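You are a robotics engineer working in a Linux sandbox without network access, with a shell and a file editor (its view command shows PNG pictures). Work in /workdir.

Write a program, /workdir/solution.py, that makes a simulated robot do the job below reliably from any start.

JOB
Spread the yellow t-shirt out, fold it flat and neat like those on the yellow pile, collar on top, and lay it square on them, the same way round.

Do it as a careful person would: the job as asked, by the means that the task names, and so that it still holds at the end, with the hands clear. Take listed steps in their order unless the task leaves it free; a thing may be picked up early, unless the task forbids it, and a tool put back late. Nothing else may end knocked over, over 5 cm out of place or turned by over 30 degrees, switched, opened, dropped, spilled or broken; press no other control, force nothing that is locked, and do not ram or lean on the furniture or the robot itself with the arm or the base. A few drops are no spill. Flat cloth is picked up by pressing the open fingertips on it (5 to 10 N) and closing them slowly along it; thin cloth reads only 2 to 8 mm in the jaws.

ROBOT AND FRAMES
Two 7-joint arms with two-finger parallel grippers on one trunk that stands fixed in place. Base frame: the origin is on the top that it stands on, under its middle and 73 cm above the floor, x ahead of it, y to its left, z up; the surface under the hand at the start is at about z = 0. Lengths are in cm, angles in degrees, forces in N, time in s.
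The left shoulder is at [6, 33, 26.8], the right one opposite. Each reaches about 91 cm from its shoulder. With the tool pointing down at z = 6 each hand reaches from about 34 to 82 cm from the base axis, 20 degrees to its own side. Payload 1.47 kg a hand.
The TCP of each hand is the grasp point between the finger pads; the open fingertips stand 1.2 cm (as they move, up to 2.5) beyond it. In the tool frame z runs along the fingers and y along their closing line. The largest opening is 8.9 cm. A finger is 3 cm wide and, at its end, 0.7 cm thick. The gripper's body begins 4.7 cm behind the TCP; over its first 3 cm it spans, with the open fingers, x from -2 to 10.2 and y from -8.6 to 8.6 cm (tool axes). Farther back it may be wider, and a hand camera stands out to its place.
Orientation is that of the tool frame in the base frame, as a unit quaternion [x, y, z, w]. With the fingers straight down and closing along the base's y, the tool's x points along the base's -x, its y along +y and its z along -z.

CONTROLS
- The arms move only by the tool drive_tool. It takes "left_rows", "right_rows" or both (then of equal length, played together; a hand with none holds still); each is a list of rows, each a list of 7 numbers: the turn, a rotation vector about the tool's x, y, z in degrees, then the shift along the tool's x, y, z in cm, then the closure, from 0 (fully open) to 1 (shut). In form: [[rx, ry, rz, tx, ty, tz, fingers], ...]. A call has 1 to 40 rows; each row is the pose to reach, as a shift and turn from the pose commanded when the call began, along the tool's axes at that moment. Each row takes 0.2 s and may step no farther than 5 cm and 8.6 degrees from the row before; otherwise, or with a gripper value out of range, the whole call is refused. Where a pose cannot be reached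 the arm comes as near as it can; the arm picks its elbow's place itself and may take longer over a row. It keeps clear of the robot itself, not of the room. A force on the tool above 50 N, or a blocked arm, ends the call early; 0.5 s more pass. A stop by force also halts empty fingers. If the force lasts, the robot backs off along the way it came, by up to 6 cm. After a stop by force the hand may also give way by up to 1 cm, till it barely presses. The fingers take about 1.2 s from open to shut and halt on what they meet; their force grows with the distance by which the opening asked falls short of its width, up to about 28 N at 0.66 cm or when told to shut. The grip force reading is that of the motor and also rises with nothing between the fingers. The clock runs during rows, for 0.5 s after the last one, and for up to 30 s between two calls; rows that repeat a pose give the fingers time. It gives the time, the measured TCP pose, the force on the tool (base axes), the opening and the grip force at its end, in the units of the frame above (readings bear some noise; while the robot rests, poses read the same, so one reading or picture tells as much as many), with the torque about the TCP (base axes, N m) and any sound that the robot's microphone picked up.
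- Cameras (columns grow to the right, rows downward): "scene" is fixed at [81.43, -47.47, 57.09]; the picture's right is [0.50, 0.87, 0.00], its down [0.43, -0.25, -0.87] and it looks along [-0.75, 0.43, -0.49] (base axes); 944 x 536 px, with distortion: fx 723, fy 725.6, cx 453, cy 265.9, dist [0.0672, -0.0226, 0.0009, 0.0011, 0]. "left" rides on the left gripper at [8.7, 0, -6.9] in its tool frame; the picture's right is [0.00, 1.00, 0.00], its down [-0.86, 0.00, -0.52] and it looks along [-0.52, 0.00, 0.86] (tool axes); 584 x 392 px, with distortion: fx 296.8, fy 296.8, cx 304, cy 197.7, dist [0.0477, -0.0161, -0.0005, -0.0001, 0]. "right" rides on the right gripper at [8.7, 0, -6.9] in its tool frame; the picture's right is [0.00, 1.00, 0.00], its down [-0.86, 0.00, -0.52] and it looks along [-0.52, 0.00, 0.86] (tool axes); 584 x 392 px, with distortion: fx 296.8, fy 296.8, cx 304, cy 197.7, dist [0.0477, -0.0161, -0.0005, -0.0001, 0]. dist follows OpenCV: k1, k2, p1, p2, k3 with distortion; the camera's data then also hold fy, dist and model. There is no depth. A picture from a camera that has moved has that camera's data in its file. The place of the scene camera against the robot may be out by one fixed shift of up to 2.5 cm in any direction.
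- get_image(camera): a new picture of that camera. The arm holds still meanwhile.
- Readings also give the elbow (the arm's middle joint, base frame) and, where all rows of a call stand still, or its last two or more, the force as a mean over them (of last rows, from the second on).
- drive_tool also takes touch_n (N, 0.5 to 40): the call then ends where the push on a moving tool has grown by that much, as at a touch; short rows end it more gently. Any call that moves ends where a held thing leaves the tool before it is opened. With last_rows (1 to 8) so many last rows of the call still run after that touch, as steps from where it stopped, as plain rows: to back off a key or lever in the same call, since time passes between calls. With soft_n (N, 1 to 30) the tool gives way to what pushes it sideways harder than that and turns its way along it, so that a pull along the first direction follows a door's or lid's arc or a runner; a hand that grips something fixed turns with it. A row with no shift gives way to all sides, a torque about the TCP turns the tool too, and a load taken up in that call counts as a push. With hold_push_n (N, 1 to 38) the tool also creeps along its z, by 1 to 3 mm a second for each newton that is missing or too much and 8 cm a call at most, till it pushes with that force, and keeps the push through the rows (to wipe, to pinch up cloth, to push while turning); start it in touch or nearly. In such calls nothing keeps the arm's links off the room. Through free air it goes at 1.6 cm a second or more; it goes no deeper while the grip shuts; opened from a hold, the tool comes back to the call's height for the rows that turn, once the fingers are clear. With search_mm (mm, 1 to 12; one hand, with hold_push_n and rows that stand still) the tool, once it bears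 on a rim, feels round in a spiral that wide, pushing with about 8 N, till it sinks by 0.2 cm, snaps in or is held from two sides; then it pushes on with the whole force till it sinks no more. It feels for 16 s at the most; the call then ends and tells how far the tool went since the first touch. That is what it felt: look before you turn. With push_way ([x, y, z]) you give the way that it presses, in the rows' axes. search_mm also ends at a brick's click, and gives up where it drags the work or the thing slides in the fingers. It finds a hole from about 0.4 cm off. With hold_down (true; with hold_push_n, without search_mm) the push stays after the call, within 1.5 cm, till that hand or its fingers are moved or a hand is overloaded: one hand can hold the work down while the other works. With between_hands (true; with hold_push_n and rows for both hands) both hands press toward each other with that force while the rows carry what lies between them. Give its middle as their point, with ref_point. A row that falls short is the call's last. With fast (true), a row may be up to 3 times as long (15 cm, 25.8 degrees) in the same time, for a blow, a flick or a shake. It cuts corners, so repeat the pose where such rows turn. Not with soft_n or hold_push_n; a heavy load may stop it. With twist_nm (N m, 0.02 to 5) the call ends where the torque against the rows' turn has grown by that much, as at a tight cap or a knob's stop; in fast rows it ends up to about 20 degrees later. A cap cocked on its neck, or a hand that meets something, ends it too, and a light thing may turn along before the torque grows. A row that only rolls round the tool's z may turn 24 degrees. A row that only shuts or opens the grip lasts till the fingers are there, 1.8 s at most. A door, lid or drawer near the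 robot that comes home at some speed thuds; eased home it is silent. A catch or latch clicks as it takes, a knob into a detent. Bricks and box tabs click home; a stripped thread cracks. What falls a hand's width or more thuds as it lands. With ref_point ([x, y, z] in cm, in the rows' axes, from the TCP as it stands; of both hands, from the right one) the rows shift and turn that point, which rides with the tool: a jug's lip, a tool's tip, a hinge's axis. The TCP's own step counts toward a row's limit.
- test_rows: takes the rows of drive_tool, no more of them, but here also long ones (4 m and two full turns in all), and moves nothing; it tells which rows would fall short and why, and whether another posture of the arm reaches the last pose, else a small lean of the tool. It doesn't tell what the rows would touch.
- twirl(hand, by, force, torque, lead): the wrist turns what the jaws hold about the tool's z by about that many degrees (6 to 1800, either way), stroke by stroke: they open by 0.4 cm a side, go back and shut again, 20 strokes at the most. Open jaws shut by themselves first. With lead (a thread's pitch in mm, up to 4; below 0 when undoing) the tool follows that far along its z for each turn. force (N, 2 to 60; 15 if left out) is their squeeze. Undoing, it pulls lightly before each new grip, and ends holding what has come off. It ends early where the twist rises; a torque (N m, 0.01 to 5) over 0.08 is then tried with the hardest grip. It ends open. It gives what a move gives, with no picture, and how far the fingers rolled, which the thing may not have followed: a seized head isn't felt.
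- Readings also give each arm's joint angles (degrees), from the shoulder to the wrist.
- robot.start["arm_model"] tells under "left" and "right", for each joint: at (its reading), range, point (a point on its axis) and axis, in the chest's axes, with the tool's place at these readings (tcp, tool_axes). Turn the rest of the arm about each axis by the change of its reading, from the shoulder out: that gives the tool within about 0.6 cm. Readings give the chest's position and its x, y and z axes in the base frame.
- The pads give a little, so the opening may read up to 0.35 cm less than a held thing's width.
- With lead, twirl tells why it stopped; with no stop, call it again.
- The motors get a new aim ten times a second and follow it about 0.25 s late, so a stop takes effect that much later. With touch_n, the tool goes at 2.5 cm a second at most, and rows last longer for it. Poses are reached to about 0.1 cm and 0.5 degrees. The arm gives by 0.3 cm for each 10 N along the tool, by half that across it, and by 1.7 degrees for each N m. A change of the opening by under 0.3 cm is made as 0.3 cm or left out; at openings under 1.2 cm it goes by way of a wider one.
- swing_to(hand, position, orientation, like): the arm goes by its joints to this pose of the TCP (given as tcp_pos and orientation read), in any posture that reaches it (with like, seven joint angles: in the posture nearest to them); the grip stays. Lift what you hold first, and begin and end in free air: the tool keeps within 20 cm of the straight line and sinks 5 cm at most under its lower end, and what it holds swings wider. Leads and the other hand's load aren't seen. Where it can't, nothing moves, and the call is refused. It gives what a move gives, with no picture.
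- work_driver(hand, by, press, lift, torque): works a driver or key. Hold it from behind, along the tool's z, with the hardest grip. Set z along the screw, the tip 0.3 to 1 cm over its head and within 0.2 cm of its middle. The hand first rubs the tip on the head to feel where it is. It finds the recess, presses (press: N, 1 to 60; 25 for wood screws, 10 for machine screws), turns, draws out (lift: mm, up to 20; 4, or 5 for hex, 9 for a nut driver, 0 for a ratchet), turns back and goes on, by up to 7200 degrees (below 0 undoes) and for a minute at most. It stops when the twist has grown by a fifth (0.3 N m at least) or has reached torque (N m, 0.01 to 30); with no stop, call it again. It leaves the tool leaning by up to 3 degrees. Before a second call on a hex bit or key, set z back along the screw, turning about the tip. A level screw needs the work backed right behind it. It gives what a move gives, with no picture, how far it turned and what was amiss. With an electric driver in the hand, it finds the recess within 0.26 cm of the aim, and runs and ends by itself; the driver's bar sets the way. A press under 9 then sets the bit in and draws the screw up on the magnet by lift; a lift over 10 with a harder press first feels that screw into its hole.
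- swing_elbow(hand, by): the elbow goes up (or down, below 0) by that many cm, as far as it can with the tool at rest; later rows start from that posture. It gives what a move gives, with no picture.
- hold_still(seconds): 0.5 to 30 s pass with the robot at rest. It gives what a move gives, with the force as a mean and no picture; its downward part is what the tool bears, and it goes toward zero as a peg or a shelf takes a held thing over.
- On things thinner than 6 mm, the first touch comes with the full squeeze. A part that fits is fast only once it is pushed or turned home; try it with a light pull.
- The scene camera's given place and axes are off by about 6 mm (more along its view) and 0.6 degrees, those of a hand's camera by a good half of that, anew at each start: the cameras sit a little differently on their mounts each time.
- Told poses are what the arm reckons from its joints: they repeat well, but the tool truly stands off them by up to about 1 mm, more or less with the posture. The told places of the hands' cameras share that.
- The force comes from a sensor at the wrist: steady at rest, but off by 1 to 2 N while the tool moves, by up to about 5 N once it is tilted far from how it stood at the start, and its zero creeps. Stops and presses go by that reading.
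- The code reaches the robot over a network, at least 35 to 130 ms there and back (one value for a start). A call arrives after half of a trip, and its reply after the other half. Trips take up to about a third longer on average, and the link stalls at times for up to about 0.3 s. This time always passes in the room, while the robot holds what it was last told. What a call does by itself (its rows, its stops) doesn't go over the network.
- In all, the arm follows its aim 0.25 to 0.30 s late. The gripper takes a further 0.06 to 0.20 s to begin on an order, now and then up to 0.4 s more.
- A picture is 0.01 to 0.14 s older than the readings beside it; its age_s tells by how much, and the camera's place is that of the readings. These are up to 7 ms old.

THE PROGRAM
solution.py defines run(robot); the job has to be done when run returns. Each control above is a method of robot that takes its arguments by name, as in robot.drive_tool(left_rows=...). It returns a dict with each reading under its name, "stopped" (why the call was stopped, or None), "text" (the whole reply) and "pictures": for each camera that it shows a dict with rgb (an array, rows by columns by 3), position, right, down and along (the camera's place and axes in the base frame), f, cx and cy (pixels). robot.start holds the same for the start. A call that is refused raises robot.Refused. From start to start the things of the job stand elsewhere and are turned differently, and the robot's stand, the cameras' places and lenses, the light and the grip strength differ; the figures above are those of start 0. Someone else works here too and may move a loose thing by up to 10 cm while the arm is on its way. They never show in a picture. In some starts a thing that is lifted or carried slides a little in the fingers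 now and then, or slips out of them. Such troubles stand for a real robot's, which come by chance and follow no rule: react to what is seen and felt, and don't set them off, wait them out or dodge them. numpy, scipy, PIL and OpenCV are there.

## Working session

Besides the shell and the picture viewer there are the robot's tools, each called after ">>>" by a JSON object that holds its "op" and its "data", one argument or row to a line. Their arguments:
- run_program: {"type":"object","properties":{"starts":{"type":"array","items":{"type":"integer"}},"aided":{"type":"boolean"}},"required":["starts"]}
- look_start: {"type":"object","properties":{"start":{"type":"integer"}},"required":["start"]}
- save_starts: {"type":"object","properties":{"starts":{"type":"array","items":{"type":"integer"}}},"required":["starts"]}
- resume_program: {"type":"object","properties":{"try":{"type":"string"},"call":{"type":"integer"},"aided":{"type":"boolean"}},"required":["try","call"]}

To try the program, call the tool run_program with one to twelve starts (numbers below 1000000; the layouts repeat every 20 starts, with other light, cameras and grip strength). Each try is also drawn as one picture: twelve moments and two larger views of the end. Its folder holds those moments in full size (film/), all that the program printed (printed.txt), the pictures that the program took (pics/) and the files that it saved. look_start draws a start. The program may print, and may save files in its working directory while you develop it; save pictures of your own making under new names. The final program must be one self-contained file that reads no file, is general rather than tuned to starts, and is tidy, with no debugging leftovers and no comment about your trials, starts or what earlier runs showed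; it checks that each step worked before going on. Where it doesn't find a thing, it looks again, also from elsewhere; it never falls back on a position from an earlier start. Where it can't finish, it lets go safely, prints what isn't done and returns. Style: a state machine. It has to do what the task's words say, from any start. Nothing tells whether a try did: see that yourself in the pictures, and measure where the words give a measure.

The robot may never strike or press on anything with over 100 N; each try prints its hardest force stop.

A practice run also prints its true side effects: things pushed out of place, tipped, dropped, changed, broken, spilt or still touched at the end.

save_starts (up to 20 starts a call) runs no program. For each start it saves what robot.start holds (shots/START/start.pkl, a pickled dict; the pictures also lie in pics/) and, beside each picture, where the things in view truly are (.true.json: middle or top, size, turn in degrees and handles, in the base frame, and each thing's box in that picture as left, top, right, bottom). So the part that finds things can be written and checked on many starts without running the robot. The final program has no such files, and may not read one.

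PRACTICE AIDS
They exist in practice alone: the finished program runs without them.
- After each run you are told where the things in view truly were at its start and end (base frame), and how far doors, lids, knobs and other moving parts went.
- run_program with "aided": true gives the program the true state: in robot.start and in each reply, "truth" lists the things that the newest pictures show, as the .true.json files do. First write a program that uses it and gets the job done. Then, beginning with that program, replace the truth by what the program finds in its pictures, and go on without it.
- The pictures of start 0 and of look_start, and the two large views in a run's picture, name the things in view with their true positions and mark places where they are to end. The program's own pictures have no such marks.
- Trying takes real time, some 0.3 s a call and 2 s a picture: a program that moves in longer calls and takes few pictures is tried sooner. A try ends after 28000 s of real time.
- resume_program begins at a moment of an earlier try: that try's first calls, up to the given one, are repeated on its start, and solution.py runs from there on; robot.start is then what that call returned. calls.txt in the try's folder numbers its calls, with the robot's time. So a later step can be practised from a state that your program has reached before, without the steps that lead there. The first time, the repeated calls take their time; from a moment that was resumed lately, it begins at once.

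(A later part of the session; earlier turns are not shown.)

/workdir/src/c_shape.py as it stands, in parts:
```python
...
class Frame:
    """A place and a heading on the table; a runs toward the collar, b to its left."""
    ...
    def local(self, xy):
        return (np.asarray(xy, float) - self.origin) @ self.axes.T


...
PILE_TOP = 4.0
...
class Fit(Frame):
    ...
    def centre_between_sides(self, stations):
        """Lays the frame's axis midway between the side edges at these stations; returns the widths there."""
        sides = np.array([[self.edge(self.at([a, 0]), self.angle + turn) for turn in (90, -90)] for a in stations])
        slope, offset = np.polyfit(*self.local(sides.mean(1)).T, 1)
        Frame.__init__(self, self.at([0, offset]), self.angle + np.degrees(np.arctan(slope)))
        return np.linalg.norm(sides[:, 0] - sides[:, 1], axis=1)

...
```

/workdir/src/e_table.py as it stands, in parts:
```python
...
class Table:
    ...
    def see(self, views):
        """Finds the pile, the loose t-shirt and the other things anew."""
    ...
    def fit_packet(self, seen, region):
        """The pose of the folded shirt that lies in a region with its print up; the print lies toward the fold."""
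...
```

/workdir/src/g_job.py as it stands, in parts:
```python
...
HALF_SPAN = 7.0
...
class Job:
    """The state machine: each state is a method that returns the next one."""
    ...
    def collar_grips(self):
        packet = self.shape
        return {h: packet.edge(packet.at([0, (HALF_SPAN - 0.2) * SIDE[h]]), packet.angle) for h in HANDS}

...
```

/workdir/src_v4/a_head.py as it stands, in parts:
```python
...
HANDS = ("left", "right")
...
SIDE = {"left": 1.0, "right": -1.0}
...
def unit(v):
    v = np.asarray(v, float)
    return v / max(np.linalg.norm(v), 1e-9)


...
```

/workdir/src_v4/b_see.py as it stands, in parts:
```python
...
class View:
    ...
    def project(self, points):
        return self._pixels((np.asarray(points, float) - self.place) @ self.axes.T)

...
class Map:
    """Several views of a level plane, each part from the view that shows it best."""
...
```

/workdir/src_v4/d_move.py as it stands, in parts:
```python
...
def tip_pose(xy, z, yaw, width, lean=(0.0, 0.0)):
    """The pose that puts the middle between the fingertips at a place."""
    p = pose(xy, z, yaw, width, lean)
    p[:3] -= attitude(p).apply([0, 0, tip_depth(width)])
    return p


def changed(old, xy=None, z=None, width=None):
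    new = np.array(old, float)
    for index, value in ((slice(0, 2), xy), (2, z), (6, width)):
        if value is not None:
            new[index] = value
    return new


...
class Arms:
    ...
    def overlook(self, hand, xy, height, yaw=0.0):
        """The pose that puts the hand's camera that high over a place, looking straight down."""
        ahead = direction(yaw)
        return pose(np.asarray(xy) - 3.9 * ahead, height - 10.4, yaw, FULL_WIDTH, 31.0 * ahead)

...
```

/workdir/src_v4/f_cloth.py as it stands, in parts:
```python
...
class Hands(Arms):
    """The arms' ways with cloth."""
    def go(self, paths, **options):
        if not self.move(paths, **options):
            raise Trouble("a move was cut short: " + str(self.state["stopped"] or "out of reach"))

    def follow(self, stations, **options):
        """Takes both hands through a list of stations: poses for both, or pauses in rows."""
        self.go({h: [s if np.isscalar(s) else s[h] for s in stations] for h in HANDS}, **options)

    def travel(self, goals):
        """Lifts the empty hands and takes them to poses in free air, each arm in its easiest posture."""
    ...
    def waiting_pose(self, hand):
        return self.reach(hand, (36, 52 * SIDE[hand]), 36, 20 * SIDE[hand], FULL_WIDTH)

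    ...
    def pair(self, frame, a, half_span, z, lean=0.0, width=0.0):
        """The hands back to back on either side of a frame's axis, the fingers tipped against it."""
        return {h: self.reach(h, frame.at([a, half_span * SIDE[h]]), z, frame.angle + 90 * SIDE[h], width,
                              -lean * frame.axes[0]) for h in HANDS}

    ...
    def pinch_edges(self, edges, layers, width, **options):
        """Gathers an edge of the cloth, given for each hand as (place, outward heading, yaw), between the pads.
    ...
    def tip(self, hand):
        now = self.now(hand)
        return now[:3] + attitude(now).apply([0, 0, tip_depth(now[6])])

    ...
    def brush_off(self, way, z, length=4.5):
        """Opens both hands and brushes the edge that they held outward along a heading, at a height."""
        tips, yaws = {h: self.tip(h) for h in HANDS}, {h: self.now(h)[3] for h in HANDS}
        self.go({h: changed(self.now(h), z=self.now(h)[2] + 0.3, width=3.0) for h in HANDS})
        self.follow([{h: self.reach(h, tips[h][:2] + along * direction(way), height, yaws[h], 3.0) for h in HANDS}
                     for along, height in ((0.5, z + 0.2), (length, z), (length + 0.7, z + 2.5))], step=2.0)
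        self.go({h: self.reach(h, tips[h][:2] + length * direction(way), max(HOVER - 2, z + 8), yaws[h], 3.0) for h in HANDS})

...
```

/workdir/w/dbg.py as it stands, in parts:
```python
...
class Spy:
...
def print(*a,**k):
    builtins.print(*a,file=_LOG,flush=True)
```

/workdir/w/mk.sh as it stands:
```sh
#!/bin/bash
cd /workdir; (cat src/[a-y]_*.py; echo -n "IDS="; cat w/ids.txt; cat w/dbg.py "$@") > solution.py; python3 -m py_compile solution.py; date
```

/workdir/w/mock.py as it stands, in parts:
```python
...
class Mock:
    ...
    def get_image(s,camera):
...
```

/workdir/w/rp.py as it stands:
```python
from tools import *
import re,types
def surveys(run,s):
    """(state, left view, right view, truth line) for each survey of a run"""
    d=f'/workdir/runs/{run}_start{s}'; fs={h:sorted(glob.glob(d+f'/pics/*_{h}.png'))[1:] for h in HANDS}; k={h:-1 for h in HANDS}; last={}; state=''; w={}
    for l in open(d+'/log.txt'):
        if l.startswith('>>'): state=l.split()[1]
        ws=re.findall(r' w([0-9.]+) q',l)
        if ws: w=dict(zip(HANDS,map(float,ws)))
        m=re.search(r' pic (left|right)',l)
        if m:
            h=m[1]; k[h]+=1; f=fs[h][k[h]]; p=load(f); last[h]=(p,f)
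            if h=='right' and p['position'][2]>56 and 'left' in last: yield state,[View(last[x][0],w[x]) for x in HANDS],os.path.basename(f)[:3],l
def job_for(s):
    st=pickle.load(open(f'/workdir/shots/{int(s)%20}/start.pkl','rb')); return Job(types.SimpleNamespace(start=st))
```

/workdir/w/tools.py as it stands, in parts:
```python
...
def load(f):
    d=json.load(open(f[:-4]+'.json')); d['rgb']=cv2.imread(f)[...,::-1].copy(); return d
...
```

View /workdir/w/m.png

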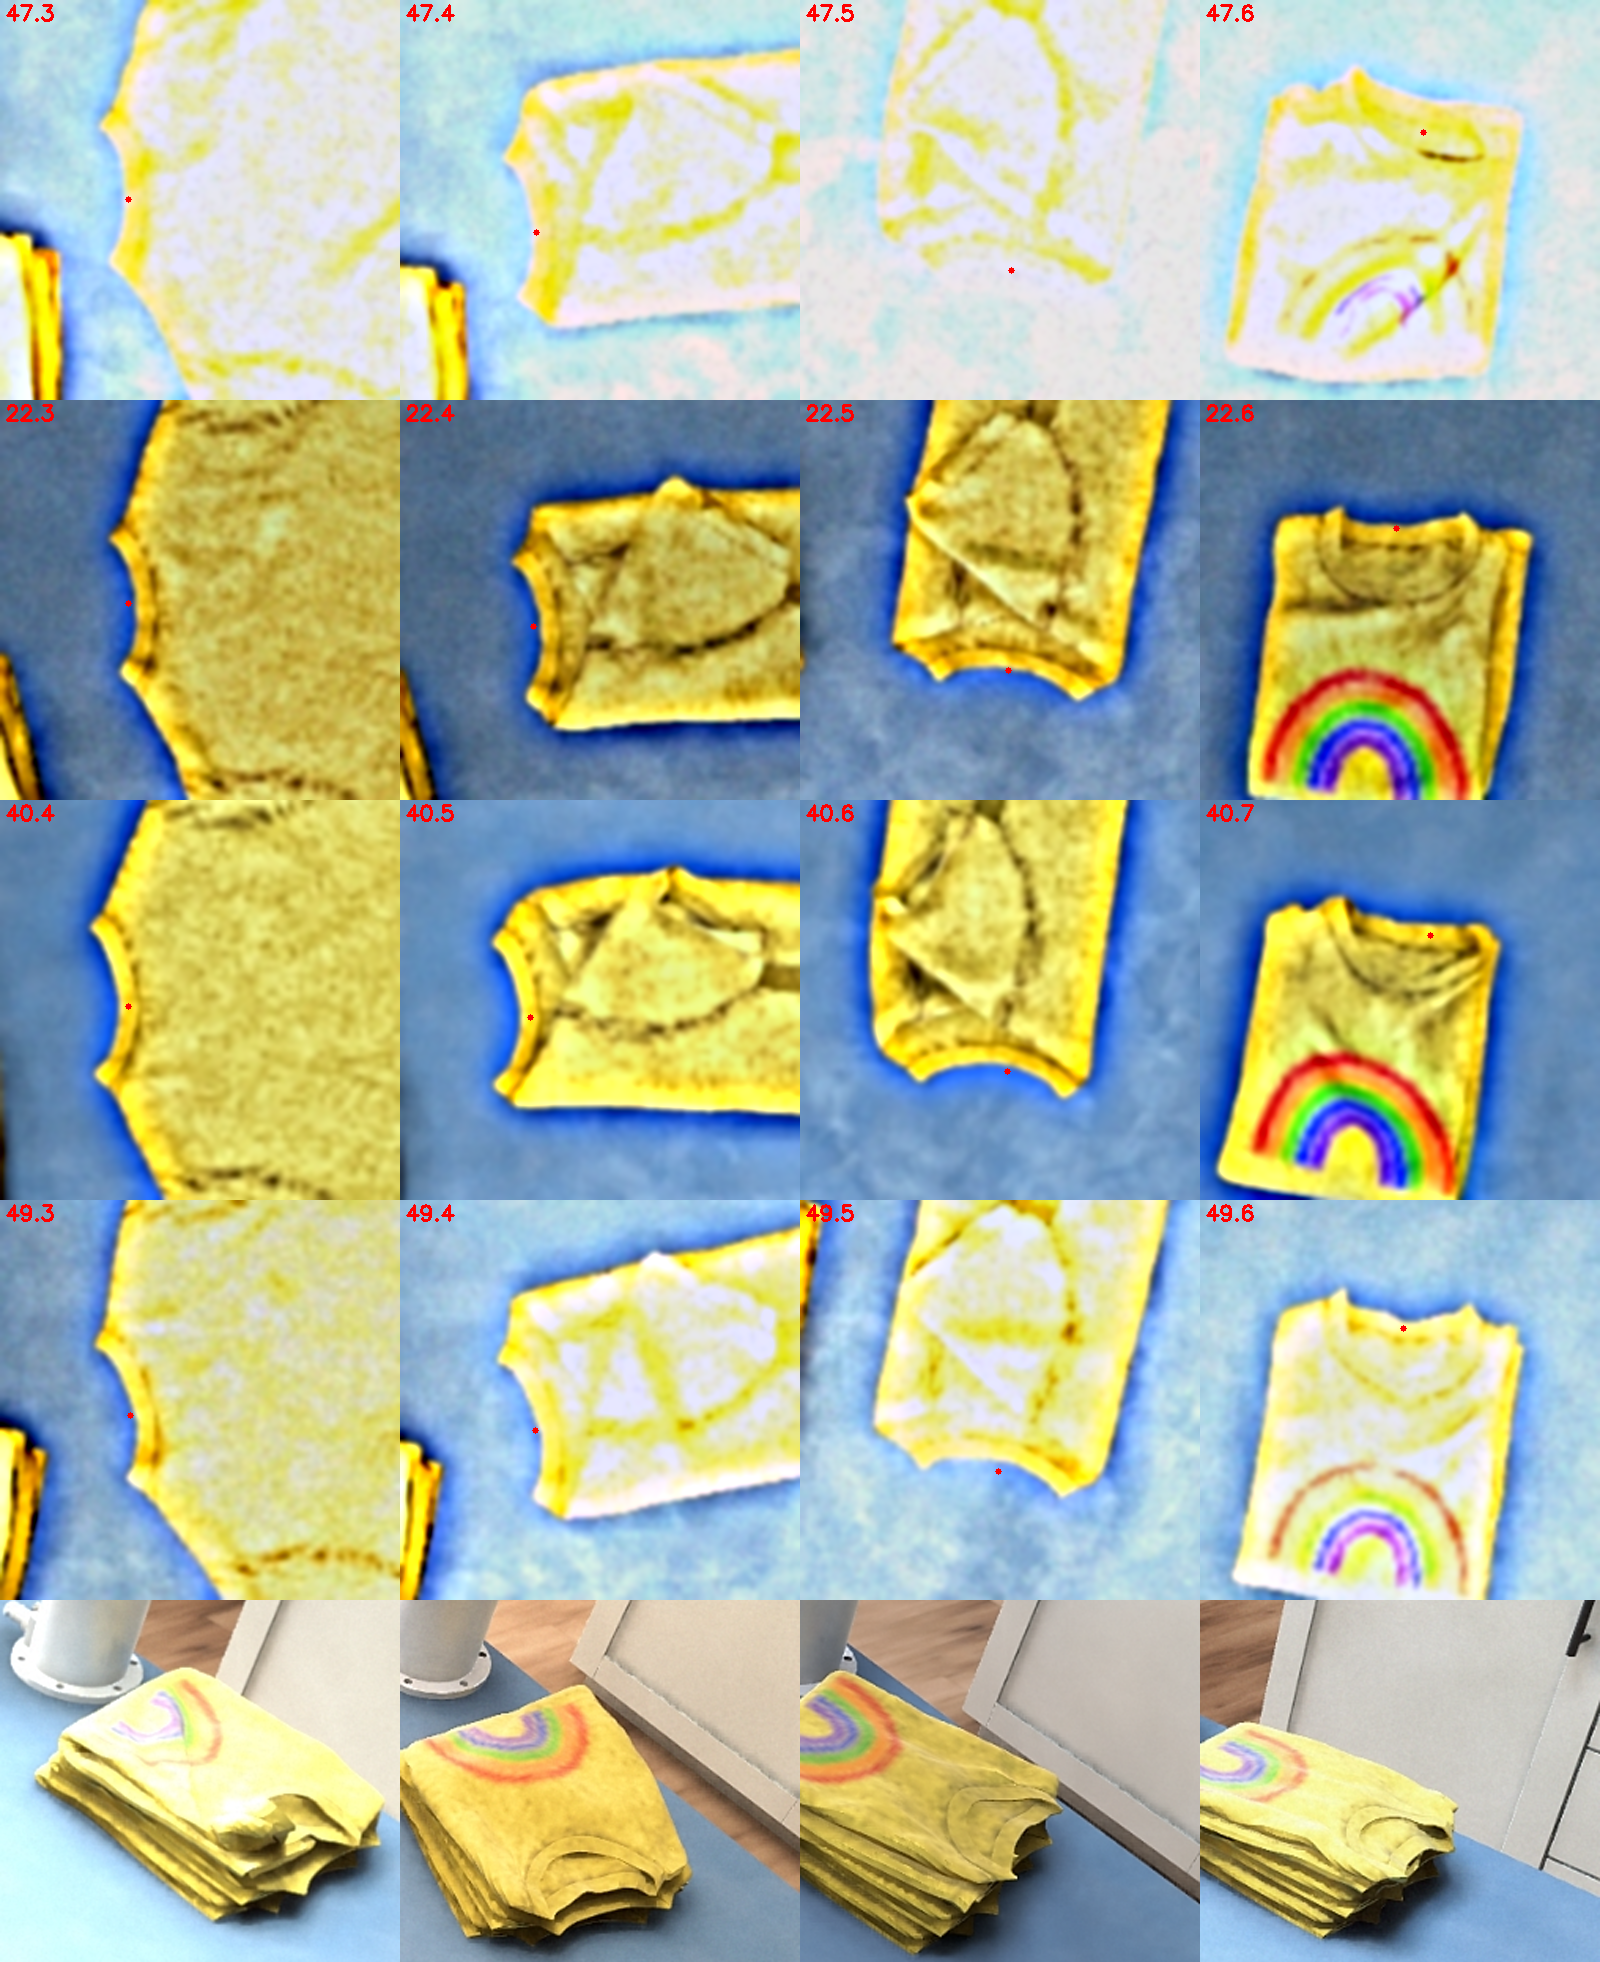

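```bash
cd /workdir/w; grep -l "arm_model" *.py; grep -n "arm_model" e10.py e9.py e8.py x1.py 2>/dev/null | head -5; grep -n -A3 "inspect_packet t" ../runs/027_start51/log.txt | cut -c1-90; sed -n 100,112p ../runs/027_start51/calls.txt | cut -c1-100; for r in 011_start11 012_start2 013_start2 015_start2 016_start2 020_start2; do echo $r $(grep -o 't=[0-9.]* R=[0-9]*' ../runs/$r/log.txt 2>/dev/null | sed -n '1p;$p'); done; cat > v17.py <<'EOF'
from rp import *
S=list(surveys('027',47)); V=S[5][1]; T=job_for(47).table; T.see(S[0][1]); T.see(V); ims=[]
for v in V:
    p=v.project([[24,-6,.5]])[0].astype(int); sl=np.s_[max(p[1]-70,0):p[1]+70,max(p[0]-70,0):p[0]+70]
    c=np.zeros_like(v.rgb); c[v.table]=(120,60,0); c[v.yellow]=(0,200,200)
    ims+=[cv2.resize(x[sl],(400,400),interpolation=0) for x in (v.rgb[...,::-1],c)]
    for q in ([23,-11,.5],[21.5,-10,.5],[19,-12,.5],[25,-11,.5],[30,-5,.5]):
        u=v.project([q])[0].astype(int); print(q,v.rgb[u[1]-1:u[1]+2,u[0]-1:u[0]+2].mean((0,1)),end=' ')
    print()
cv2.imwrite('m.png',np.hstack(ims))
EOF
python3 v17.py
```

```text
L.py
e7.py
e8.py
kin.py
mock.py
e8.py:86:    print('arm_model' in robot.start); robot.start.setdefault('arm_model',MODEL)
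140:>> inspect_packet t=263
141-  #105 drive6 t=265.6 R=1900 |l [30.94, 24.03, 55.47] F[-1.0, 0.3, -0.1] w8.87 q=[34, 
142-  #106 swing0 t=267.4 R=1902 |l [30.95, 24.0, 55.47] F[0.1, -0.3, 0.2] w8.87 q=[-4, -5
143-  #107 pic left own [[61.0, -6.9, 1.6], [60.1, -11.5, 1.9], [48.1, -9.4, 0.8], [52.9, 
100 252.2 s drive_tool
101 257.1 s drive_tool
102 258.6 s drive_tool
103 261.2 s drive_tool
104 263.1 s drive_tool
105 265.6 s drive_tool
106 267.4 s swing_to
107 267.6 s get_image
108 267.9 s get_image
109 274.4 s drive_tool
110 275.9 s swing_to
111 277.5 s swing_to
112 279.5 s drive_tool
011_start11 t=119.2 R=783 t=147.2 R=913
012_start2 t=120.8 R=7 t=188.3 R=409
013_start2 t=120.8 R=4 t=186.6 R=324
015_start2 t=188.6 R=326 t=222.4 R=465
016_start2 t=228.1 R=216 t=275.9 R=486
020_start2 t=186.8 R=18 t=277.1 R=435
[23, -11, 0.5] [241.6 246.9 230.4] [21.5, -10, 0.5] [235.  239.4 162.6] [19, -12, 0.5] [197.4 235.  249.4] [25, -11, 0.5] [243.6 249.1 220.3] [30, -5, 0.5] [243.7 249.  212.8] 
[23, -11, 0.5] [253.2 253.7 248.2] [21.5, -10, 0.5] [253.4 253.  193.1] [19, -12, 0.5] [246.9 254.4 254.1] [25, -11, 0.5] [254.  254.4 250.3] [30, -5, 0.5] [253.  253.7 232.1] 
```

View /workdir/w/m.png

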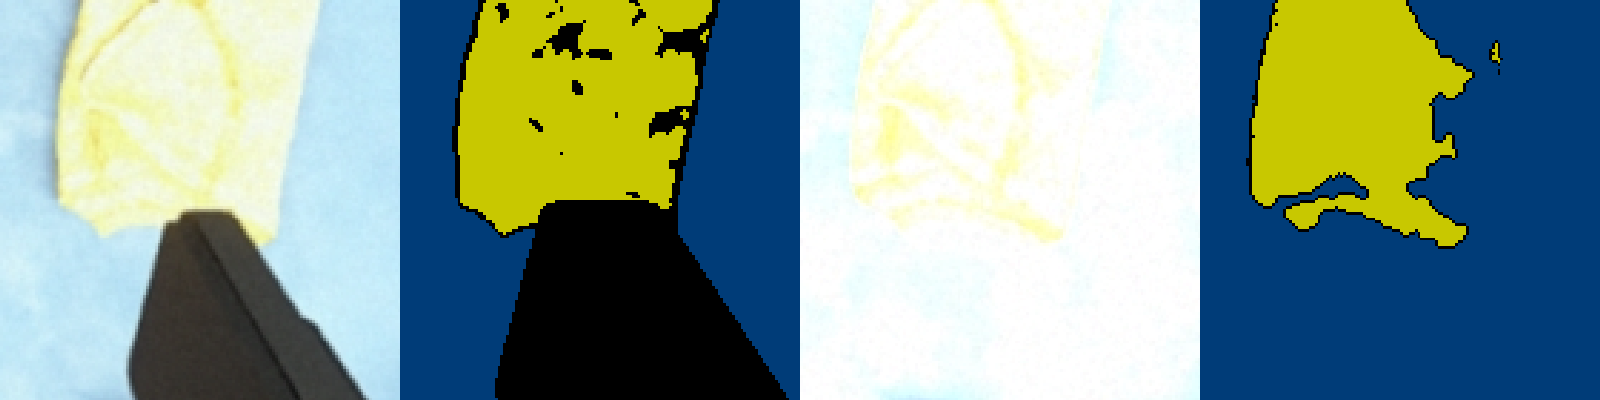

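```bash
cd /workdir/w; cat > v18.py <<'EOF'
from rp import *
out={}
for s in (51,46):
    J=job_for(s); T=J.table; S=list(surveys('027',s)); k=[i for i,x in enumerate(S) if x[0]=='inspect_packet'][0]
    T.see(S[0][1]); T.see(S[k][1]); P=T.fit_packet(Map(S[k][1],1.2),T.shirt); P.centre_between_sides([-7,-2,3,6]); J.shape=P
    st=pickle.load(open(f'/workdir/shots/{s%20}/start.pkl','rb'))
    out[s]=dict(p=(P.origin.tolist(),P.angle),pile=(T.pile.origin.tolist(),T.pile.angle),e={h:v.tolist() for h,v in J.collar_grips().items()},model=json.loads(json.dumps(st['arm_model'],default=lambda a:a.tolist())))
open('e11_data.py','w').write('DATA='+repr(out)+'\n'); print({s:{k:v for k,v in d.items() if k!='model'} for s,d in out.items()})
EOF
python3 v18.py; cat > e11.py <<'EOF'
def shut(self, sweeps):
    now = {h: self.now(h) for h in sweeps}
    shares = (0.25, 0.5, 0.7, 1.0)
    self.go({h: [changed(p, xy=p[:2] + u * sweeps[h], z=p[2]-V['sink']*u, width=max(p[6] * (1 - u), 1.3)) for u in shares] for h, p in now.items()})
    self.go({h: changed(self.now(h), width=0.0) for h in sweeps})
Hands.shut=shut
def run(robot):
    D=DATA[V['s']]; robot.start.setdefault('arm_model',D['model']); robot=Spy(robot); print(V)
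    J=Job(robot); hands=J.hands; packet=Frame(*D['p']); pile=Frame(*D['pile']); edges={h:np.array(v) for h,v in D['e'].items()}; half=HALF_SPAN-.2
    bite = hands.pinch_edges({h: (edges[h] + V['off'] * packet.axes[0], packet.angle, packet.angle + 90 * SIDE[h]) for h in HANDS}, V['layers'], V['w'], sweep=V['sweep'], least=0.08)
    held = np.mean([packet.local(edges[h])[0] - bite[h] for h in HANDS]) + 1.0
    hands.follow([hands.pair(packet, a, half, z, 10) for a, z in ((held, 6), (-3, 16), (-7, 25))], step=2.5)
    half=HALF_SPAN
    if not V.get('full'):
        hands.follow([hands.pair(packet,-7,half,26,30),4]); robot.get_image(camera='scene'); return
    hands.follow([hands.pair(pile, -7, half, 26, 30), hands.pair(pile, -9, half, 24, 35), 3], step=2.5)
    robot.get_image(camera='scene')
    hands.follow([hands.pair(pile, a, half, PILE_TOP + z, lean) for a, z, lean in ((-9, 17.5, 35), (-1, 10.5, 35), (held, 2.6, 30))] + [1], step=1.6)
    hands.brush_off(pile.angle, PILE_TOP + 3.2, V.get('brush',4.5))
    hands.travel({"right": hands.waiting_pose("right"), "left": hands.overlook("left", (max(pile.origin[0], 32), pile.origin[1]), 50)})
    robot.get_image(camera='left'); robot.get_image(camera='scene')
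EOF
cat > mv.sh <<'EOF'
#!/bin/bash
cd /workdir; echo "V=dict(dict(s=51,w=4.5,sweep=1.5,sink=0,layers=8,off=.2),$1)" > w/vv.py; w/mk.sh w/e11_data.py w/vv.py w/e11.py
EOF
cat > lv.sh <<'EOF'
#!/bin/bash
for d in $(ls -d /workdir/runs/*_start* | tail -$1); do basename $d; sed -E 's/ q=\[[^]]*\] e=\[[^]]*\]//g; s/ R=[0-9]+//; s/\[[-0-9.]*, [-0-9.]*, ([-0-9.]*)\] F\[[-0-9.]*, [-0-9.]*, /z\1 F[/g' $d/log.txt | grep -E "^\{|pic|w[01]\.|drive[34] " | cut -c1-200; done
EOF
chmod +x mv.sh lv.sh; ./mv.sh "sweep=2.25,sink=0.25"
```

```text
{51: {'p': ([52.3241793858994, -7.341698066950903], -10.330392172743899), 'pile': ([29.193038268819947, 26.337779344771644], -10.85454525796493), 'e': {'left': [62.79120968369811, -2.337572094819131], 'right': [61.434571183606614, -15.914373337382472]}}, 46: {'p': ([51.19224967475447, -7.378719215061867], -11.178260961268592), 'pile': ([29.46101411521929, 23.548311564542818], -11.259379572128921), 'e': {'left': [62.32080007056807, -2.6463449602256057], 'right': [60.37099503963677, -16.12403987966027]}}}
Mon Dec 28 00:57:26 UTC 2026
```

>>> {"op": "resume_program", "data": {
  "try": "027_start51",
  "call": 111,
  "aided": true
}}

```text
start 51: the program ran to its end; ended at 292 s after 8 calls; force stops 0; side effects: print tee is still touched; picture: runs/028_start51/film.png
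truly, at the start (base frame, cm): yellow t-shirt middle [35.0, -16.5, 2.8], its own corners (two of the hem, then the upper outer ends) [[31.3, -20.1, 0.2], [32.5, -14.1, 0.2], [28.4, -12.6, 1.0], [37.4, -23.0, 0.1]], the middle of its top edge [40.5, -13.7, 1.5], 20% lying open; candle tin lid middle [38.0, -44.0, 0.7], turned -90.0 degrees; gift candle tin middle [47.0, -44.0, 2.3], turned -90.0 degrees; leaf cloth middle [28.4, -61.2, 2.1], its own corners [[18.4, -60.0, 1.0], [27.3, -57.9, 0.1], [43.9, -54.9, 1.0], [28.4, -72.2, 0.2]], 28% lying open; gift candle middle [56.0, -44.0, 1.8], turned -90.0 degrees
truly, at the end (base frame, cm): yellow t-shirt middle [45.0, -4.1, 16.1], its own corners (two of the hem, then the upper outer ends) [[47.5, -4.0, 26.8], [52.9, -1.5, 6.8], [46.6, -7.4, 12.0], [45.2, -10.5, 20.0]], the middle of its top edge [46.2, -7.7, 27.1], 12% lying open; folded yellow t-shirt middle [28.4, 25.9, 3.1], turned -102.0 degrees; gift candle tin middle [47.0, -44.0, 2.3], turned -90.0 degrees; folded yellow t-shirt middle [28.0, 24.8, 1.0], turned -105.0 degrees; gift candle middle [56.0, -44.0, 1.8], turned -90.0 degrees
```

```bash
/workdir/w/lv.sh 1
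```

```text
028_start51
{'s': 51, 'w': 4.5, 'sweep': 2.25, 'sink': 0.25, 'layers': 8, 'off': 0.2}
  #3 drive3 t=282.0 |l z2.84 F[4.8] w4.56 |r z2.79 F[4.8] w4.56
  #4 drive4 t=284.1 |l z3.14 F[10.4] w1.53 |r z3.16 F[12.0] w1.22
  #5 drive1 t=285.8 |l z3.29 F[13.6] w0.82 |r z3.13 F[14.9] w0.37
  #6 drive13 t=289.9 |l z26.32 F[-0.3] w0.68 |r z26.44 F[-0.2] w0.27
  #7 drive7 t=292.1 |l z28.13 F[-0.5] w0.65 |r z28.09 F[-0.3] w0.27
  #8 pic scene own [[47.5, -4.0, 26.8], [53.0, -1.5, 6.8], [46.6, -7.4, 12.0], [45.2, -10.6, 20.0]] neck [46.2, -7.7, 27.1] open 0.12 top 28.5
```

```bash
cd /workdir/w; python3 - <<'EOF'
s=open('e11.py').read()
a=s.index('def shut'); b=s.index('Hands.shut=shut')
s=s[:a]+'''def shut(self, sweeps):
    paths={}
    for h,sweep in sweeps.items():
        p=self.now(h); c=self.tip(h); inward=unit(sweep); w0=p[6]; t0=np.arcsin(np.sin(np.radians(p[4:6]@inward))); rows=[]
        for u in (0.25,0.5,0.7,1.0):
            w=max(w0*(1-u),1.3); t=max(t0,np.arcsin(V['t']/(w+.7)))
            rows.append(tip_pose(c[:2]+u*sweep,c[2]+(w/2+.7)*np.sin(t)-(w0/2+.7)*np.sin(t0)-V['sink']*u,p[3],w,p[4:6]+np.degrees(t-t0)*inward))
        paths[h]=rows
    self.go(paths)
    self.go({h: changed(self.now(h), width=0.0) for h in sweeps})
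'''+s[b:]
open('e11.py','w').write(s)
EOF
./mv.sh "t=0.85,sink=0.1"
```

```text
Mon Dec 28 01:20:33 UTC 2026
```

>>> {"op": "resume_program", "data": {
  "try": "027_start51",
  "call": 111,
  "aided": true
}}

```text
start 51: the program ran to its end; ended at 292 s after 8 calls; force stops 0; side effects: print tee is still touched; picture: runs/029_start51/film.png
truly, at the start (base frame, cm): yellow t-shirt middle [35.0, -16.5, 2.8], its own corners (two of the hem, then the upper outer ends) [[31.3, -20.1, 0.2], [32.5, -14.1, 0.2], [28.4, -12.6, 1.0], [37.4, -23.0, 0.1]], the middle of its top edge [40.5, -13.7, 1.5], 20% lying open; candle tin lid middle [38.0, -44.0, 0.7], turned -90.0 degrees; gift candle tin middle [47.0, -44.0, 2.3], turned -90.0 degrees; leaf cloth middle [28.4, -61.2, 2.1], its own corners [[18.4, -60.0, 1.0], [27.3, -57.9, 0.1], [43.9, -54.9, 1.0], [28.4, -72.2, 0.2]], 28% lying open; gift candle middle [56.0, -44.0, 1.8], turned -90.0 degrees
truly, at the end (base frame, cm): yellow t-shirt middle [45.3, -3.8, 15.7], its own corners (two of the hem, then the upper outer ends) [[47.5, -4.1, 26.6], [54.6, -0.1, 9.1], [47.0, -6.9, 12.3], [43.9, -10.2, 19.7]], the middle of its top edge [46.3, -7.5, 27.3], 12% lying open; folded yellow t-shirt middle [28.4, 25.9, 3.1], turned -102.0 degrees; gift candle tin middle [47.0, -44.0, 2.3], turned -90.0 degrees; candle tin lid middle [38.0, -44.0, 0.7], turned -90.0 degrees; folded yellow t-shirt middle [28.0, 24.8, 1.0], turned -105.0 degrees; gift candle middle [56.0, -44.0, 1.8], turned -90.0 degrees
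```

```bash
/workdir/w/lv.sh 1; cd /workdir/w; ./mv.sh "t=0.85,sink=0.1,w=5.5,sweep=2.2,layers=7"
```

```text
029_start51
{'s': 51, 'w': 4.5, 'sweep': 1.5, 'sink': 0.1, 'layers': 8, 'off': 0.2, 't': 0.85}
  #3 drive3 t=282.0 |l z2.86 F[5.1] w4.56 |r z2.78 F[5.9] w4.56
  #4 drive4 t=283.9 |l z3.03 F[6.6] w1.56 |r z2.82 F[6.6] w1.43 left hand out of reach, approached as far as the arm can: row 3 (row 3: the arm is stretched; short by 0.1 cm and 7.0 degrees)
  #5 drive1 t=286.0 |l z3.27 F[10.8] w0.82 |r z2.98 F[9.1] w0.37
  #6 drive13 t=290.1 |l z26.51 F[-0.8] w0.68 |r z26.76 F[-0.1] w0.27
  #7 drive7 t=292.2 |l z28.13 F[-0.5] w0.68 |r z28.09 F[-0.4] w0.27
  #8 pic scene own [[47.5, -4.1, 26.6], [54.7, -0.2, 9.1], [47.0, -6.9, 12.3], [43.9, -10.2, 19.7]] neck [46.3, -7.5, 27.3] open 0.12 top 28.4
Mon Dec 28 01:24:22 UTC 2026
```

>>> {"op": "resume_program", "data": {
  "try": "027_start51",
  "call": 111,
  "aided": true
}}

```text
start 51: the program ran to its end; ended at 298 s after 8 calls; force stops 0; side effects: print tee is still touched; picture: runs/030_start51/film.png
truly, at the start (base frame, cm): yellow t-shirt middle [35.0, -16.5, 2.8], its own corners (two of the hem, then the upper outer ends) [[31.3, -20.1, 0.2], [32.5, -14.1, 0.2], [28.4, -12.6, 1.0], [37.4, -23.0, 0.1]], the middle of its top edge [40.5, -13.7, 1.5], 20% lying open; candle tin lid middle [38.0, -44.0, 0.7], turned -90.0 degrees; gift candle tin middle [47.0, -44.0, 2.3], turned -90.0 degrees; leaf cloth middle [28.4, -61.2, 2.1], its own corners [[18.4, -60.0, 1.0], [27.3, -57.9, 0.1], [43.9, -54.9, 1.0], [28.4, -72.2, 0.2]], 28% lying open; gift candle middle [56.0, -44.0, 1.8], turned -90.0 degrees
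truly, at the end (base frame, cm): yellow t-shirt middle [45.0, -5.3, 18.4], its own corners (two of the hem, then the upper outer ends) [[48.1, -3.8, 27.8], [46.3, -10.4, 27.0], [46.1, -8.0, 15.3], [44.2, -10.3, 21.6]], the middle of its top edge [47.0, -7.8, 28.1], 10% lying open; folded yellow t-shirt middle [28.4, 25.9, 3.1], turned -102.0 degrees; gift candle tin middle [47.0, -44.0, 2.3], turned -90.0 degrees; folded yellow t-shirt middle [28.0, 24.8, 1.0], turned -105.0 degrees; candle tin lid middle [38.0, -44.0, 0.7], turned -90.0 degrees; gift candle middle [56.0, -44.0, 1.8], turned -90.0 degrees
```

```bash
/workdir/w/lv.sh 1
```

```text
030_start51
{'s': 51, 'w': 5.5, 'sweep': 2.2, 'sink': 0.1, 'layers': 7, 'off': 0.2, 't': 0.85}
  #3 drive3 t=283.4 |l z2.68 F[4.1] w5.58 |r z2.68 F[5.3] w5.58
  #4 drive4 t=285.6 |l z2.98 F[5.3] w1.43 |r z2.86 F[7.4] w1.43 left hand out of reach, approached as far as the arm can: row 4 (row 4: the arm is stretched; short by 0.5 cm and 6.0 degrees)
  #5 drive1 t=291.5 |l z3.09 F[7.2] w0.88 |r z2.99 F[9.1] w0.71
  #6 drive13 t=295.7 |l z26.72 F[-0.3] w0.82 |r z26.79 F[-0.3] w0.48
  #7 drive7 t=297.8 |l z28.19 F[-0.4] w0.82 |r z28.12 F[-0.3] w0.48
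  #8 pic scene own [[48.1, -3.8, 27.8], [46.3, -10.4, 27.0], [46.1, -7.9, 15.3], [44.2, -10.3, 21.6]] neck [47.0, -7.8, 28.1] open 0.1 top 30.3
```

```bash
cd /workdir; ls src w; wc -l src/*.py; cat w/v.py; cat w/ed2.py; cat w/mv.sh; cat w/e11.py
```

```text
src:
a_head.py
b_see.py
c_shape.py
d_move.py
e_table.py
f_cloth.py
g_job.py

w:
L.py
c1.txt
c2.txt
cal.py
cal2.py
cal3.py
cam.py
ch.py
chk.py
co.py
cz.py
dbg.py
dg.py
dry.py
dry2.py
ds.py
ds024.out
ds_021_a.pkl
ds_023_a.pkl
ds_024_a.pkl
e1.py
e10.py
e11.py
e11_data.py
e2.py
e3.py
e4.py
e5.py
e6.py
e7.py
e8.py
e9.py
ed1.py
ed2.py
ed3.py
fp.py
ids.txt
k1.py
k2.py
kin.py
lg.sh
lib0.py
log.txt
lv.sh
m.png
m2.png
mk.sh
mock.py
mock2.py
mont.py
mv.sh
o.py
p.py
pe.py
pk.py
pr.py
rp.py
sh.py
sq.py
st.py
t1.py
t2.py
t3.py
t4.py
t5.py
t6.py
td.py
tools.py
tr.py
v.py
v1.py
v10.pkl
v10.py
v11.py
v12.py
v13.py
v14.py
v15.py
v16.py
v17.py
v18.py
v2.pkl
v2.py
v3.py
v4.py
v5.py
v6.py
v7.py
v8.py
v9.py
vv.py
x1.py
zz.py
   41 src/a_head.py
  150 src/b_see.py
  152 src/c_shape.py
  200 src/d_move.py
  102 src/e_table.py
  203 src/f_cloth.py
  576 src/g_job.py
 1424 total
def VARS(s): return dict(TIME_LIMIT=385, TIME_TO_START_OVER=2000, FORCE=s in (0,3,9,11,12), LAY={2:0,5:0,16:0,18:0,4:3,6:1,7:1,0:1,3:2,9:3,11:1,12:2}.get(s,1))
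VAR=[(5,0,0),(8,2,0),(5,2,1),(8,0,1)]
def lay_out(self):
    global LAY
    hands = self.hands
    rise,extra,high=VAR[LAY%4]; print('== LAY',VAR[LAY%4])
    if FORCE: LAY+=1
    goals, yaws, most = self.held_edge
    line = Frame((goals["left"] + goals["right"]) / 2, heading(goals["left"] - goals["right"]) - 90)
    way = Frame(line.origin, line.angle - np.degrees(np.arctan(rise / most)))
    def edge(ahead, z, span):
        level = np.sqrt(span ** 2 - rise ** 2)
        return {h: hands.reach(h, way.at([ahead, SIDE[h] * level / 2]), z + SIDE[h] * rise / 2, yaws[h]) for h in HANDS}
    hands.follow([{h: hands.raised(h, 9) for h in HANDS}, edge(28, 49+2*high, min(hands.span() - 0.5, most)), 1])
    hands.check_hold()
    span = hands.stretch(most+extra); print('== span',round(span,1),round(most,1))
    self.robot.get_image(camera='scene')
    down = {h: hands.reach(h, line.at([0, SIDE[h] * min(span,most) / 2]), 1.6, yaws[h]) for h in HANDS}
    mid=[edge(47,50,span),4,edge(46,44,span)] if high else [edge(47, 45.5, span), 4]
    hands.follow([*mid, edge(8.5, 6.5, span), down], step=4.2)
    hands.check_hold()
    self.last_grips = [hands.tip(h)[:2] for h in HANDS]
    hands.brush_off(line.angle + 165, 0.8, 3.5)
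    return self.inspect_spread
Job.lay_out=lay_out; _wrap('lay_out')
_lf=Job.lies_flat; _sc=Job.side_cost; _st=Job.stalled
def _flat(self):
    ok=_lf(self); print('== flat',ok); return ok and not FORCE
Job.lies_flat=_flat
Job.side_cost=lambda self,side:_sc(self,side)+(3*side if FORCE and self.openness>.88 else 0)
_sq=Job.lies_square
def _square(self,views):
    ok=_sq(self,views); S=self.shape
    print('== square',ok, None if S is None else (self.table.pile.local(S.origin).round(1),round(S.angle-self.table.pile.angle)))
    self.robot.get_image(camera='scene')
    return ok
Job.lies_square=_square
def sub(f,a,b,n=1):
    s=open(f).read(); assert s.count(a)>=1,(f,a); assert n==0 or s.count(a)==n,(f,a,s.count(a)); open(f,'w').write(s.replace(a,b))
c='src/c_shape.py'; g='src/g_job.py'; e='src/e_table.py'
sub(c,'''COLLAR, SLEEVE, HEM = np.array([[HALF_LENGTH, 4.85], [10.5, 25.1], [-HALF_LENGTH, HALF_WIDTH]])
SHIRT = mirrored([[20.4, 0], [20.8, 2.6], COLLAR,''','''NECK, COLLAR, SLEEVE, HEM = np.array([[20.4, 0], [HALF_LENGTH, 4.85], [10.5, 25.1], [-HALF_LENGTH, HALF_WIDTH]])
SHIRT = mirrored([NECK, [20.8, 2.6], COLLAR,''')
sub(c,'''FOLD_LINE = 8.8
STRIP = mirrored([[20.4, 0], [20.8, 2.6], COLLAR, [20.7, 6.3], [19.7, 9.2], [-HALF_LENGTH, 9.2], [-HALF_LENGTH, 0]])
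''','''STRIP = mirrored([NECK, [20.8, 2.6], COLLAR, [20.7, 6.3], [19.7, 9.0], [-HALF_LENGTH, 8.7], [-HALF_LENGTH, 0]])
''')
sub(c,'''PILE_BOX =''','''PACKET_BOX = mirrored([[10.4, 0], [10.4, 9.0], [-10.4, 9.0], [-10.4, 0]])
PILE_BOX =''')
sub(c,'''    def excess(self, margin):''','''    def neck_offset(self):
        """How far to the left of the frame's axis the middle of the collar lies."""
        points = rim_points(self.polygon, 0.7)[0]
        collar = points[points[:, 0] > NECK[0] - 0.6] - NECK

        def misfit(q):
            return sample(self.depth, Frame(self.at(NECK + q[:2]), self.angle + q[2]).at(collar))
        fits = [optimize.least_squares(misfit, [0, b, 0], x_scale=[1, 1, 5]) for b in (-2, 0, 2)]
        return float(min(fits, key=lambda fit: fit.cost).x[1])

    def excess(self, margin):''')
sub(g,'''        self.trails = self.tip_lays = self.drags = self.setbacks = 0''','''        self.trails = self.tip_lays = self.strokes = self.drags = self.setbacks = 0''')
sub(g,'''        self.progress.append(self.openness)
        self.shape = Fit(table.shirt, SHIRT)
        self.face_up = table.map.print_on(table.shirt) is not None
''','''        self.shape = Fit(table.shirt, SHIRT)
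        self.face_up = table.map.print_on(table.shirt) is not None
        if self.openness > 0.86 and self.strokes < 2 and self.hem_stroke():
            return self.smooth_hem
        self.strokes = 0
        self.progress.append(self.openness)
''')
sub(g,'''    # ------------------------------------------------------------ folding

    def fold_sides(self):
        """Folds each side, with its sleeve, onto the back."""
        shape = self.shape
''','''    def hem_stroke(self):
        """The hand and the way that draw a hem corner out to its place; None if no corner lies short of it."""
        shape = self.shape
        side = max((1, -1), key=lambda s: self.misses(s)[1])
        out = direction(shape.angle + 135 * side)
        corner, goal = shape.corner(HEM * [1, side], 135 * side), shape.at(HEM * [1, side])
        way = np.array([corner - 3.0 * out, goal - 2.0 * out])
        if np.linalg.norm(goal - corner) < 2.2 or (goal - corner) @ out < 1.0 or not self.table.can_pinch(way).all():
            return None
        return next(((hand, way) for hand in HANDS[::-1] if self.within_reach(hand, way).all()), None)

    def smooth_hem(self):
        """Strokes a pleat or a skew out of the hem."""
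        hands = self.hands
        hand, way = self.hem_stroke()
        self.strokes += 1
        yaw = heading(way[1] - way[0]) + 90
        yaw += hands.camera_side(hand, [(way[0], yaw)])
        hands.drag({hand: [(xy, yaw) for xy in way]}, 0.3, 1.0)
        return self.inspect_spread

    # ------------------------------------------------------------ folding

    def fold_axis(self):
        """The frame that runs from the middle of the hem to the collar, allowing for the first flap's pull."""
        hem = np.mean([self.side_grips(side)["right"] for side in (1, -1)], axis=0)
        neck = self.shape.at(NECK + [0, np.clip(self.shape.neck_offset(), -2.0, 2.5) - 0.5])
        return Frame((hem + neck) / 2, heading(neck - hem))

    def fold_sides(self):
        """Folds each side, with its sleeve, onto the back."""
        axis = self.fold_axis()
''')
sub(g,'''            for hand, nominal in (("left", SLEEVE_GRIP), ("right", HEM_GRIP)):
                a, b = shape.local(edges[hand])
                targets[hand] = shape.at([a, side * (2 * FOLD_LINE - (abs(b) + nominal[1]) / 2)])
            self.hands.fold(edges, targets, shape.angle - 90 * side,''','''            for hand, nominal, crease in (("left", SLEEVE_GRIP, 8.6), ("right", HEM_GRIP, 8.3)):
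                a, b = axis.local(edges[hand])
                targets[hand] = axis.at([a, side * (2 * crease - (abs(b) + nominal[1]) / 2)])
            self.hands.fold(edges, targets, self.shape.angle - 90 * side,''')
sub(g,'''        if widths.min() < 15 or widths.max() > 21 or strip.excess(2.2) > 5 or strip.lack(3.0) > 10:
''','''        if (widths.min() < 14.5 or widths.max() > 21 or strip.excess(2.4) > 5 or strip.lack(3.0) > 10
                or abs(strip.neck_offset()) > 2.5):
''')
sub(g,'strip.at([hem + 0.9,','strip.at([hem + 1.5,')
sub(g,'grow(paint(top.at(PACKET)), 1.6)','grow(paint(top.at(PACKET_BOX)), 1.6)')
#!/bin/bash
cd /workdir; echo "V=dict(dict(s=51,w=4.5,sweep=1.5,sink=0,layers=8,off=.2),$1)" > w/vv.py; w/mk.sh w/e11_data.py w/vv.py w/e11.py
def shut(self, sweeps):
    paths={}
    for h,sweep in sweeps.items():
        p=self.now(h); c=self.tip(h); inward=unit(sweep); w0=p[6]; t0=np.arcsin(np.sin(np.radians(p[4:6]@inward))); rows=[]
        for u in (0.25,0.5,0.7,1.0):
            w=max(w0*(1-u),1.3); t=max(t0,np.arcsin(V['t']/(w+.7)))
            rows.append(tip_pose(c[:2]+u*sweep,c[2]+(w/2+.7)*np.sin(t)-(w0/2+.7)*np.sin(t0)-V['sink']*u,p[3],w,p[4:6]+np.degrees(t-t0)*inward))
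        paths[h]=rows
    self.go(paths)
    self.go({h: changed(self.now(h), width=0.0) for h in sweeps})
Hands.shut=shut
def run(robot):
    D=DATA[V['s']]; robot.start.setdefault('arm_model',D['model']); robot=Spy(robot); print(V)
    J=Job(robot); hands=J.hands; packet=Frame(*D['p']); pile=Frame(*D['pile']); edges={h:np.array(v) for h,v in D['e'].items()}; half=HALF_SPAN-.2
    bite = hands.pinch_edges({h: (edges[h] + V['off'] * packet.axes[0], packet.angle, packet.angle + 90 * SIDE[h]) for h in HANDS}, V['layers'], V['w'], sweep=V['sweep'], least=0.08)
    held = np.mean([packet.local(edges[h])[0] - bite[h] for h in HANDS]) + 1.0
    hands.follow([hands.pair(packet, a, half, z, 10) for a, z in ((held, 6), (-3, 16), (-7, 25))], step=2.5)
    half=HALF_SPAN
    if not V.get('full'):
        hands.follow([hands.pair(packet,-7,half,26,30),4]); robot.get_image(camera='scene'); return
    hands.follow([hands.pair(pile, -7, half, 26, 30), hands.pair(pile, -9, half, 24, 35), 3], step=2.5)
    robot.get_image(camera='scene')
    hands.follow([hands.pair(pile, a, half, PILE_TOP + z, lean) for a, z, lean in ((-9, 17.5, 35), (-1, 10.5, 35), (held, 2.6, 30))] + [1], step=1.6)
    hands.brush_off(pile.angle, PILE_TOP + 3.2, V.get('brush',4.5))
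    hands.travel({"right": hands.waiting_pose("right"), "left": hands.overlook("left", (max(pile.origin[0], 32), pile.origin[1]), 50)})
    robot.get_image(camera='left'); robot.get_image(camera='scene')
```

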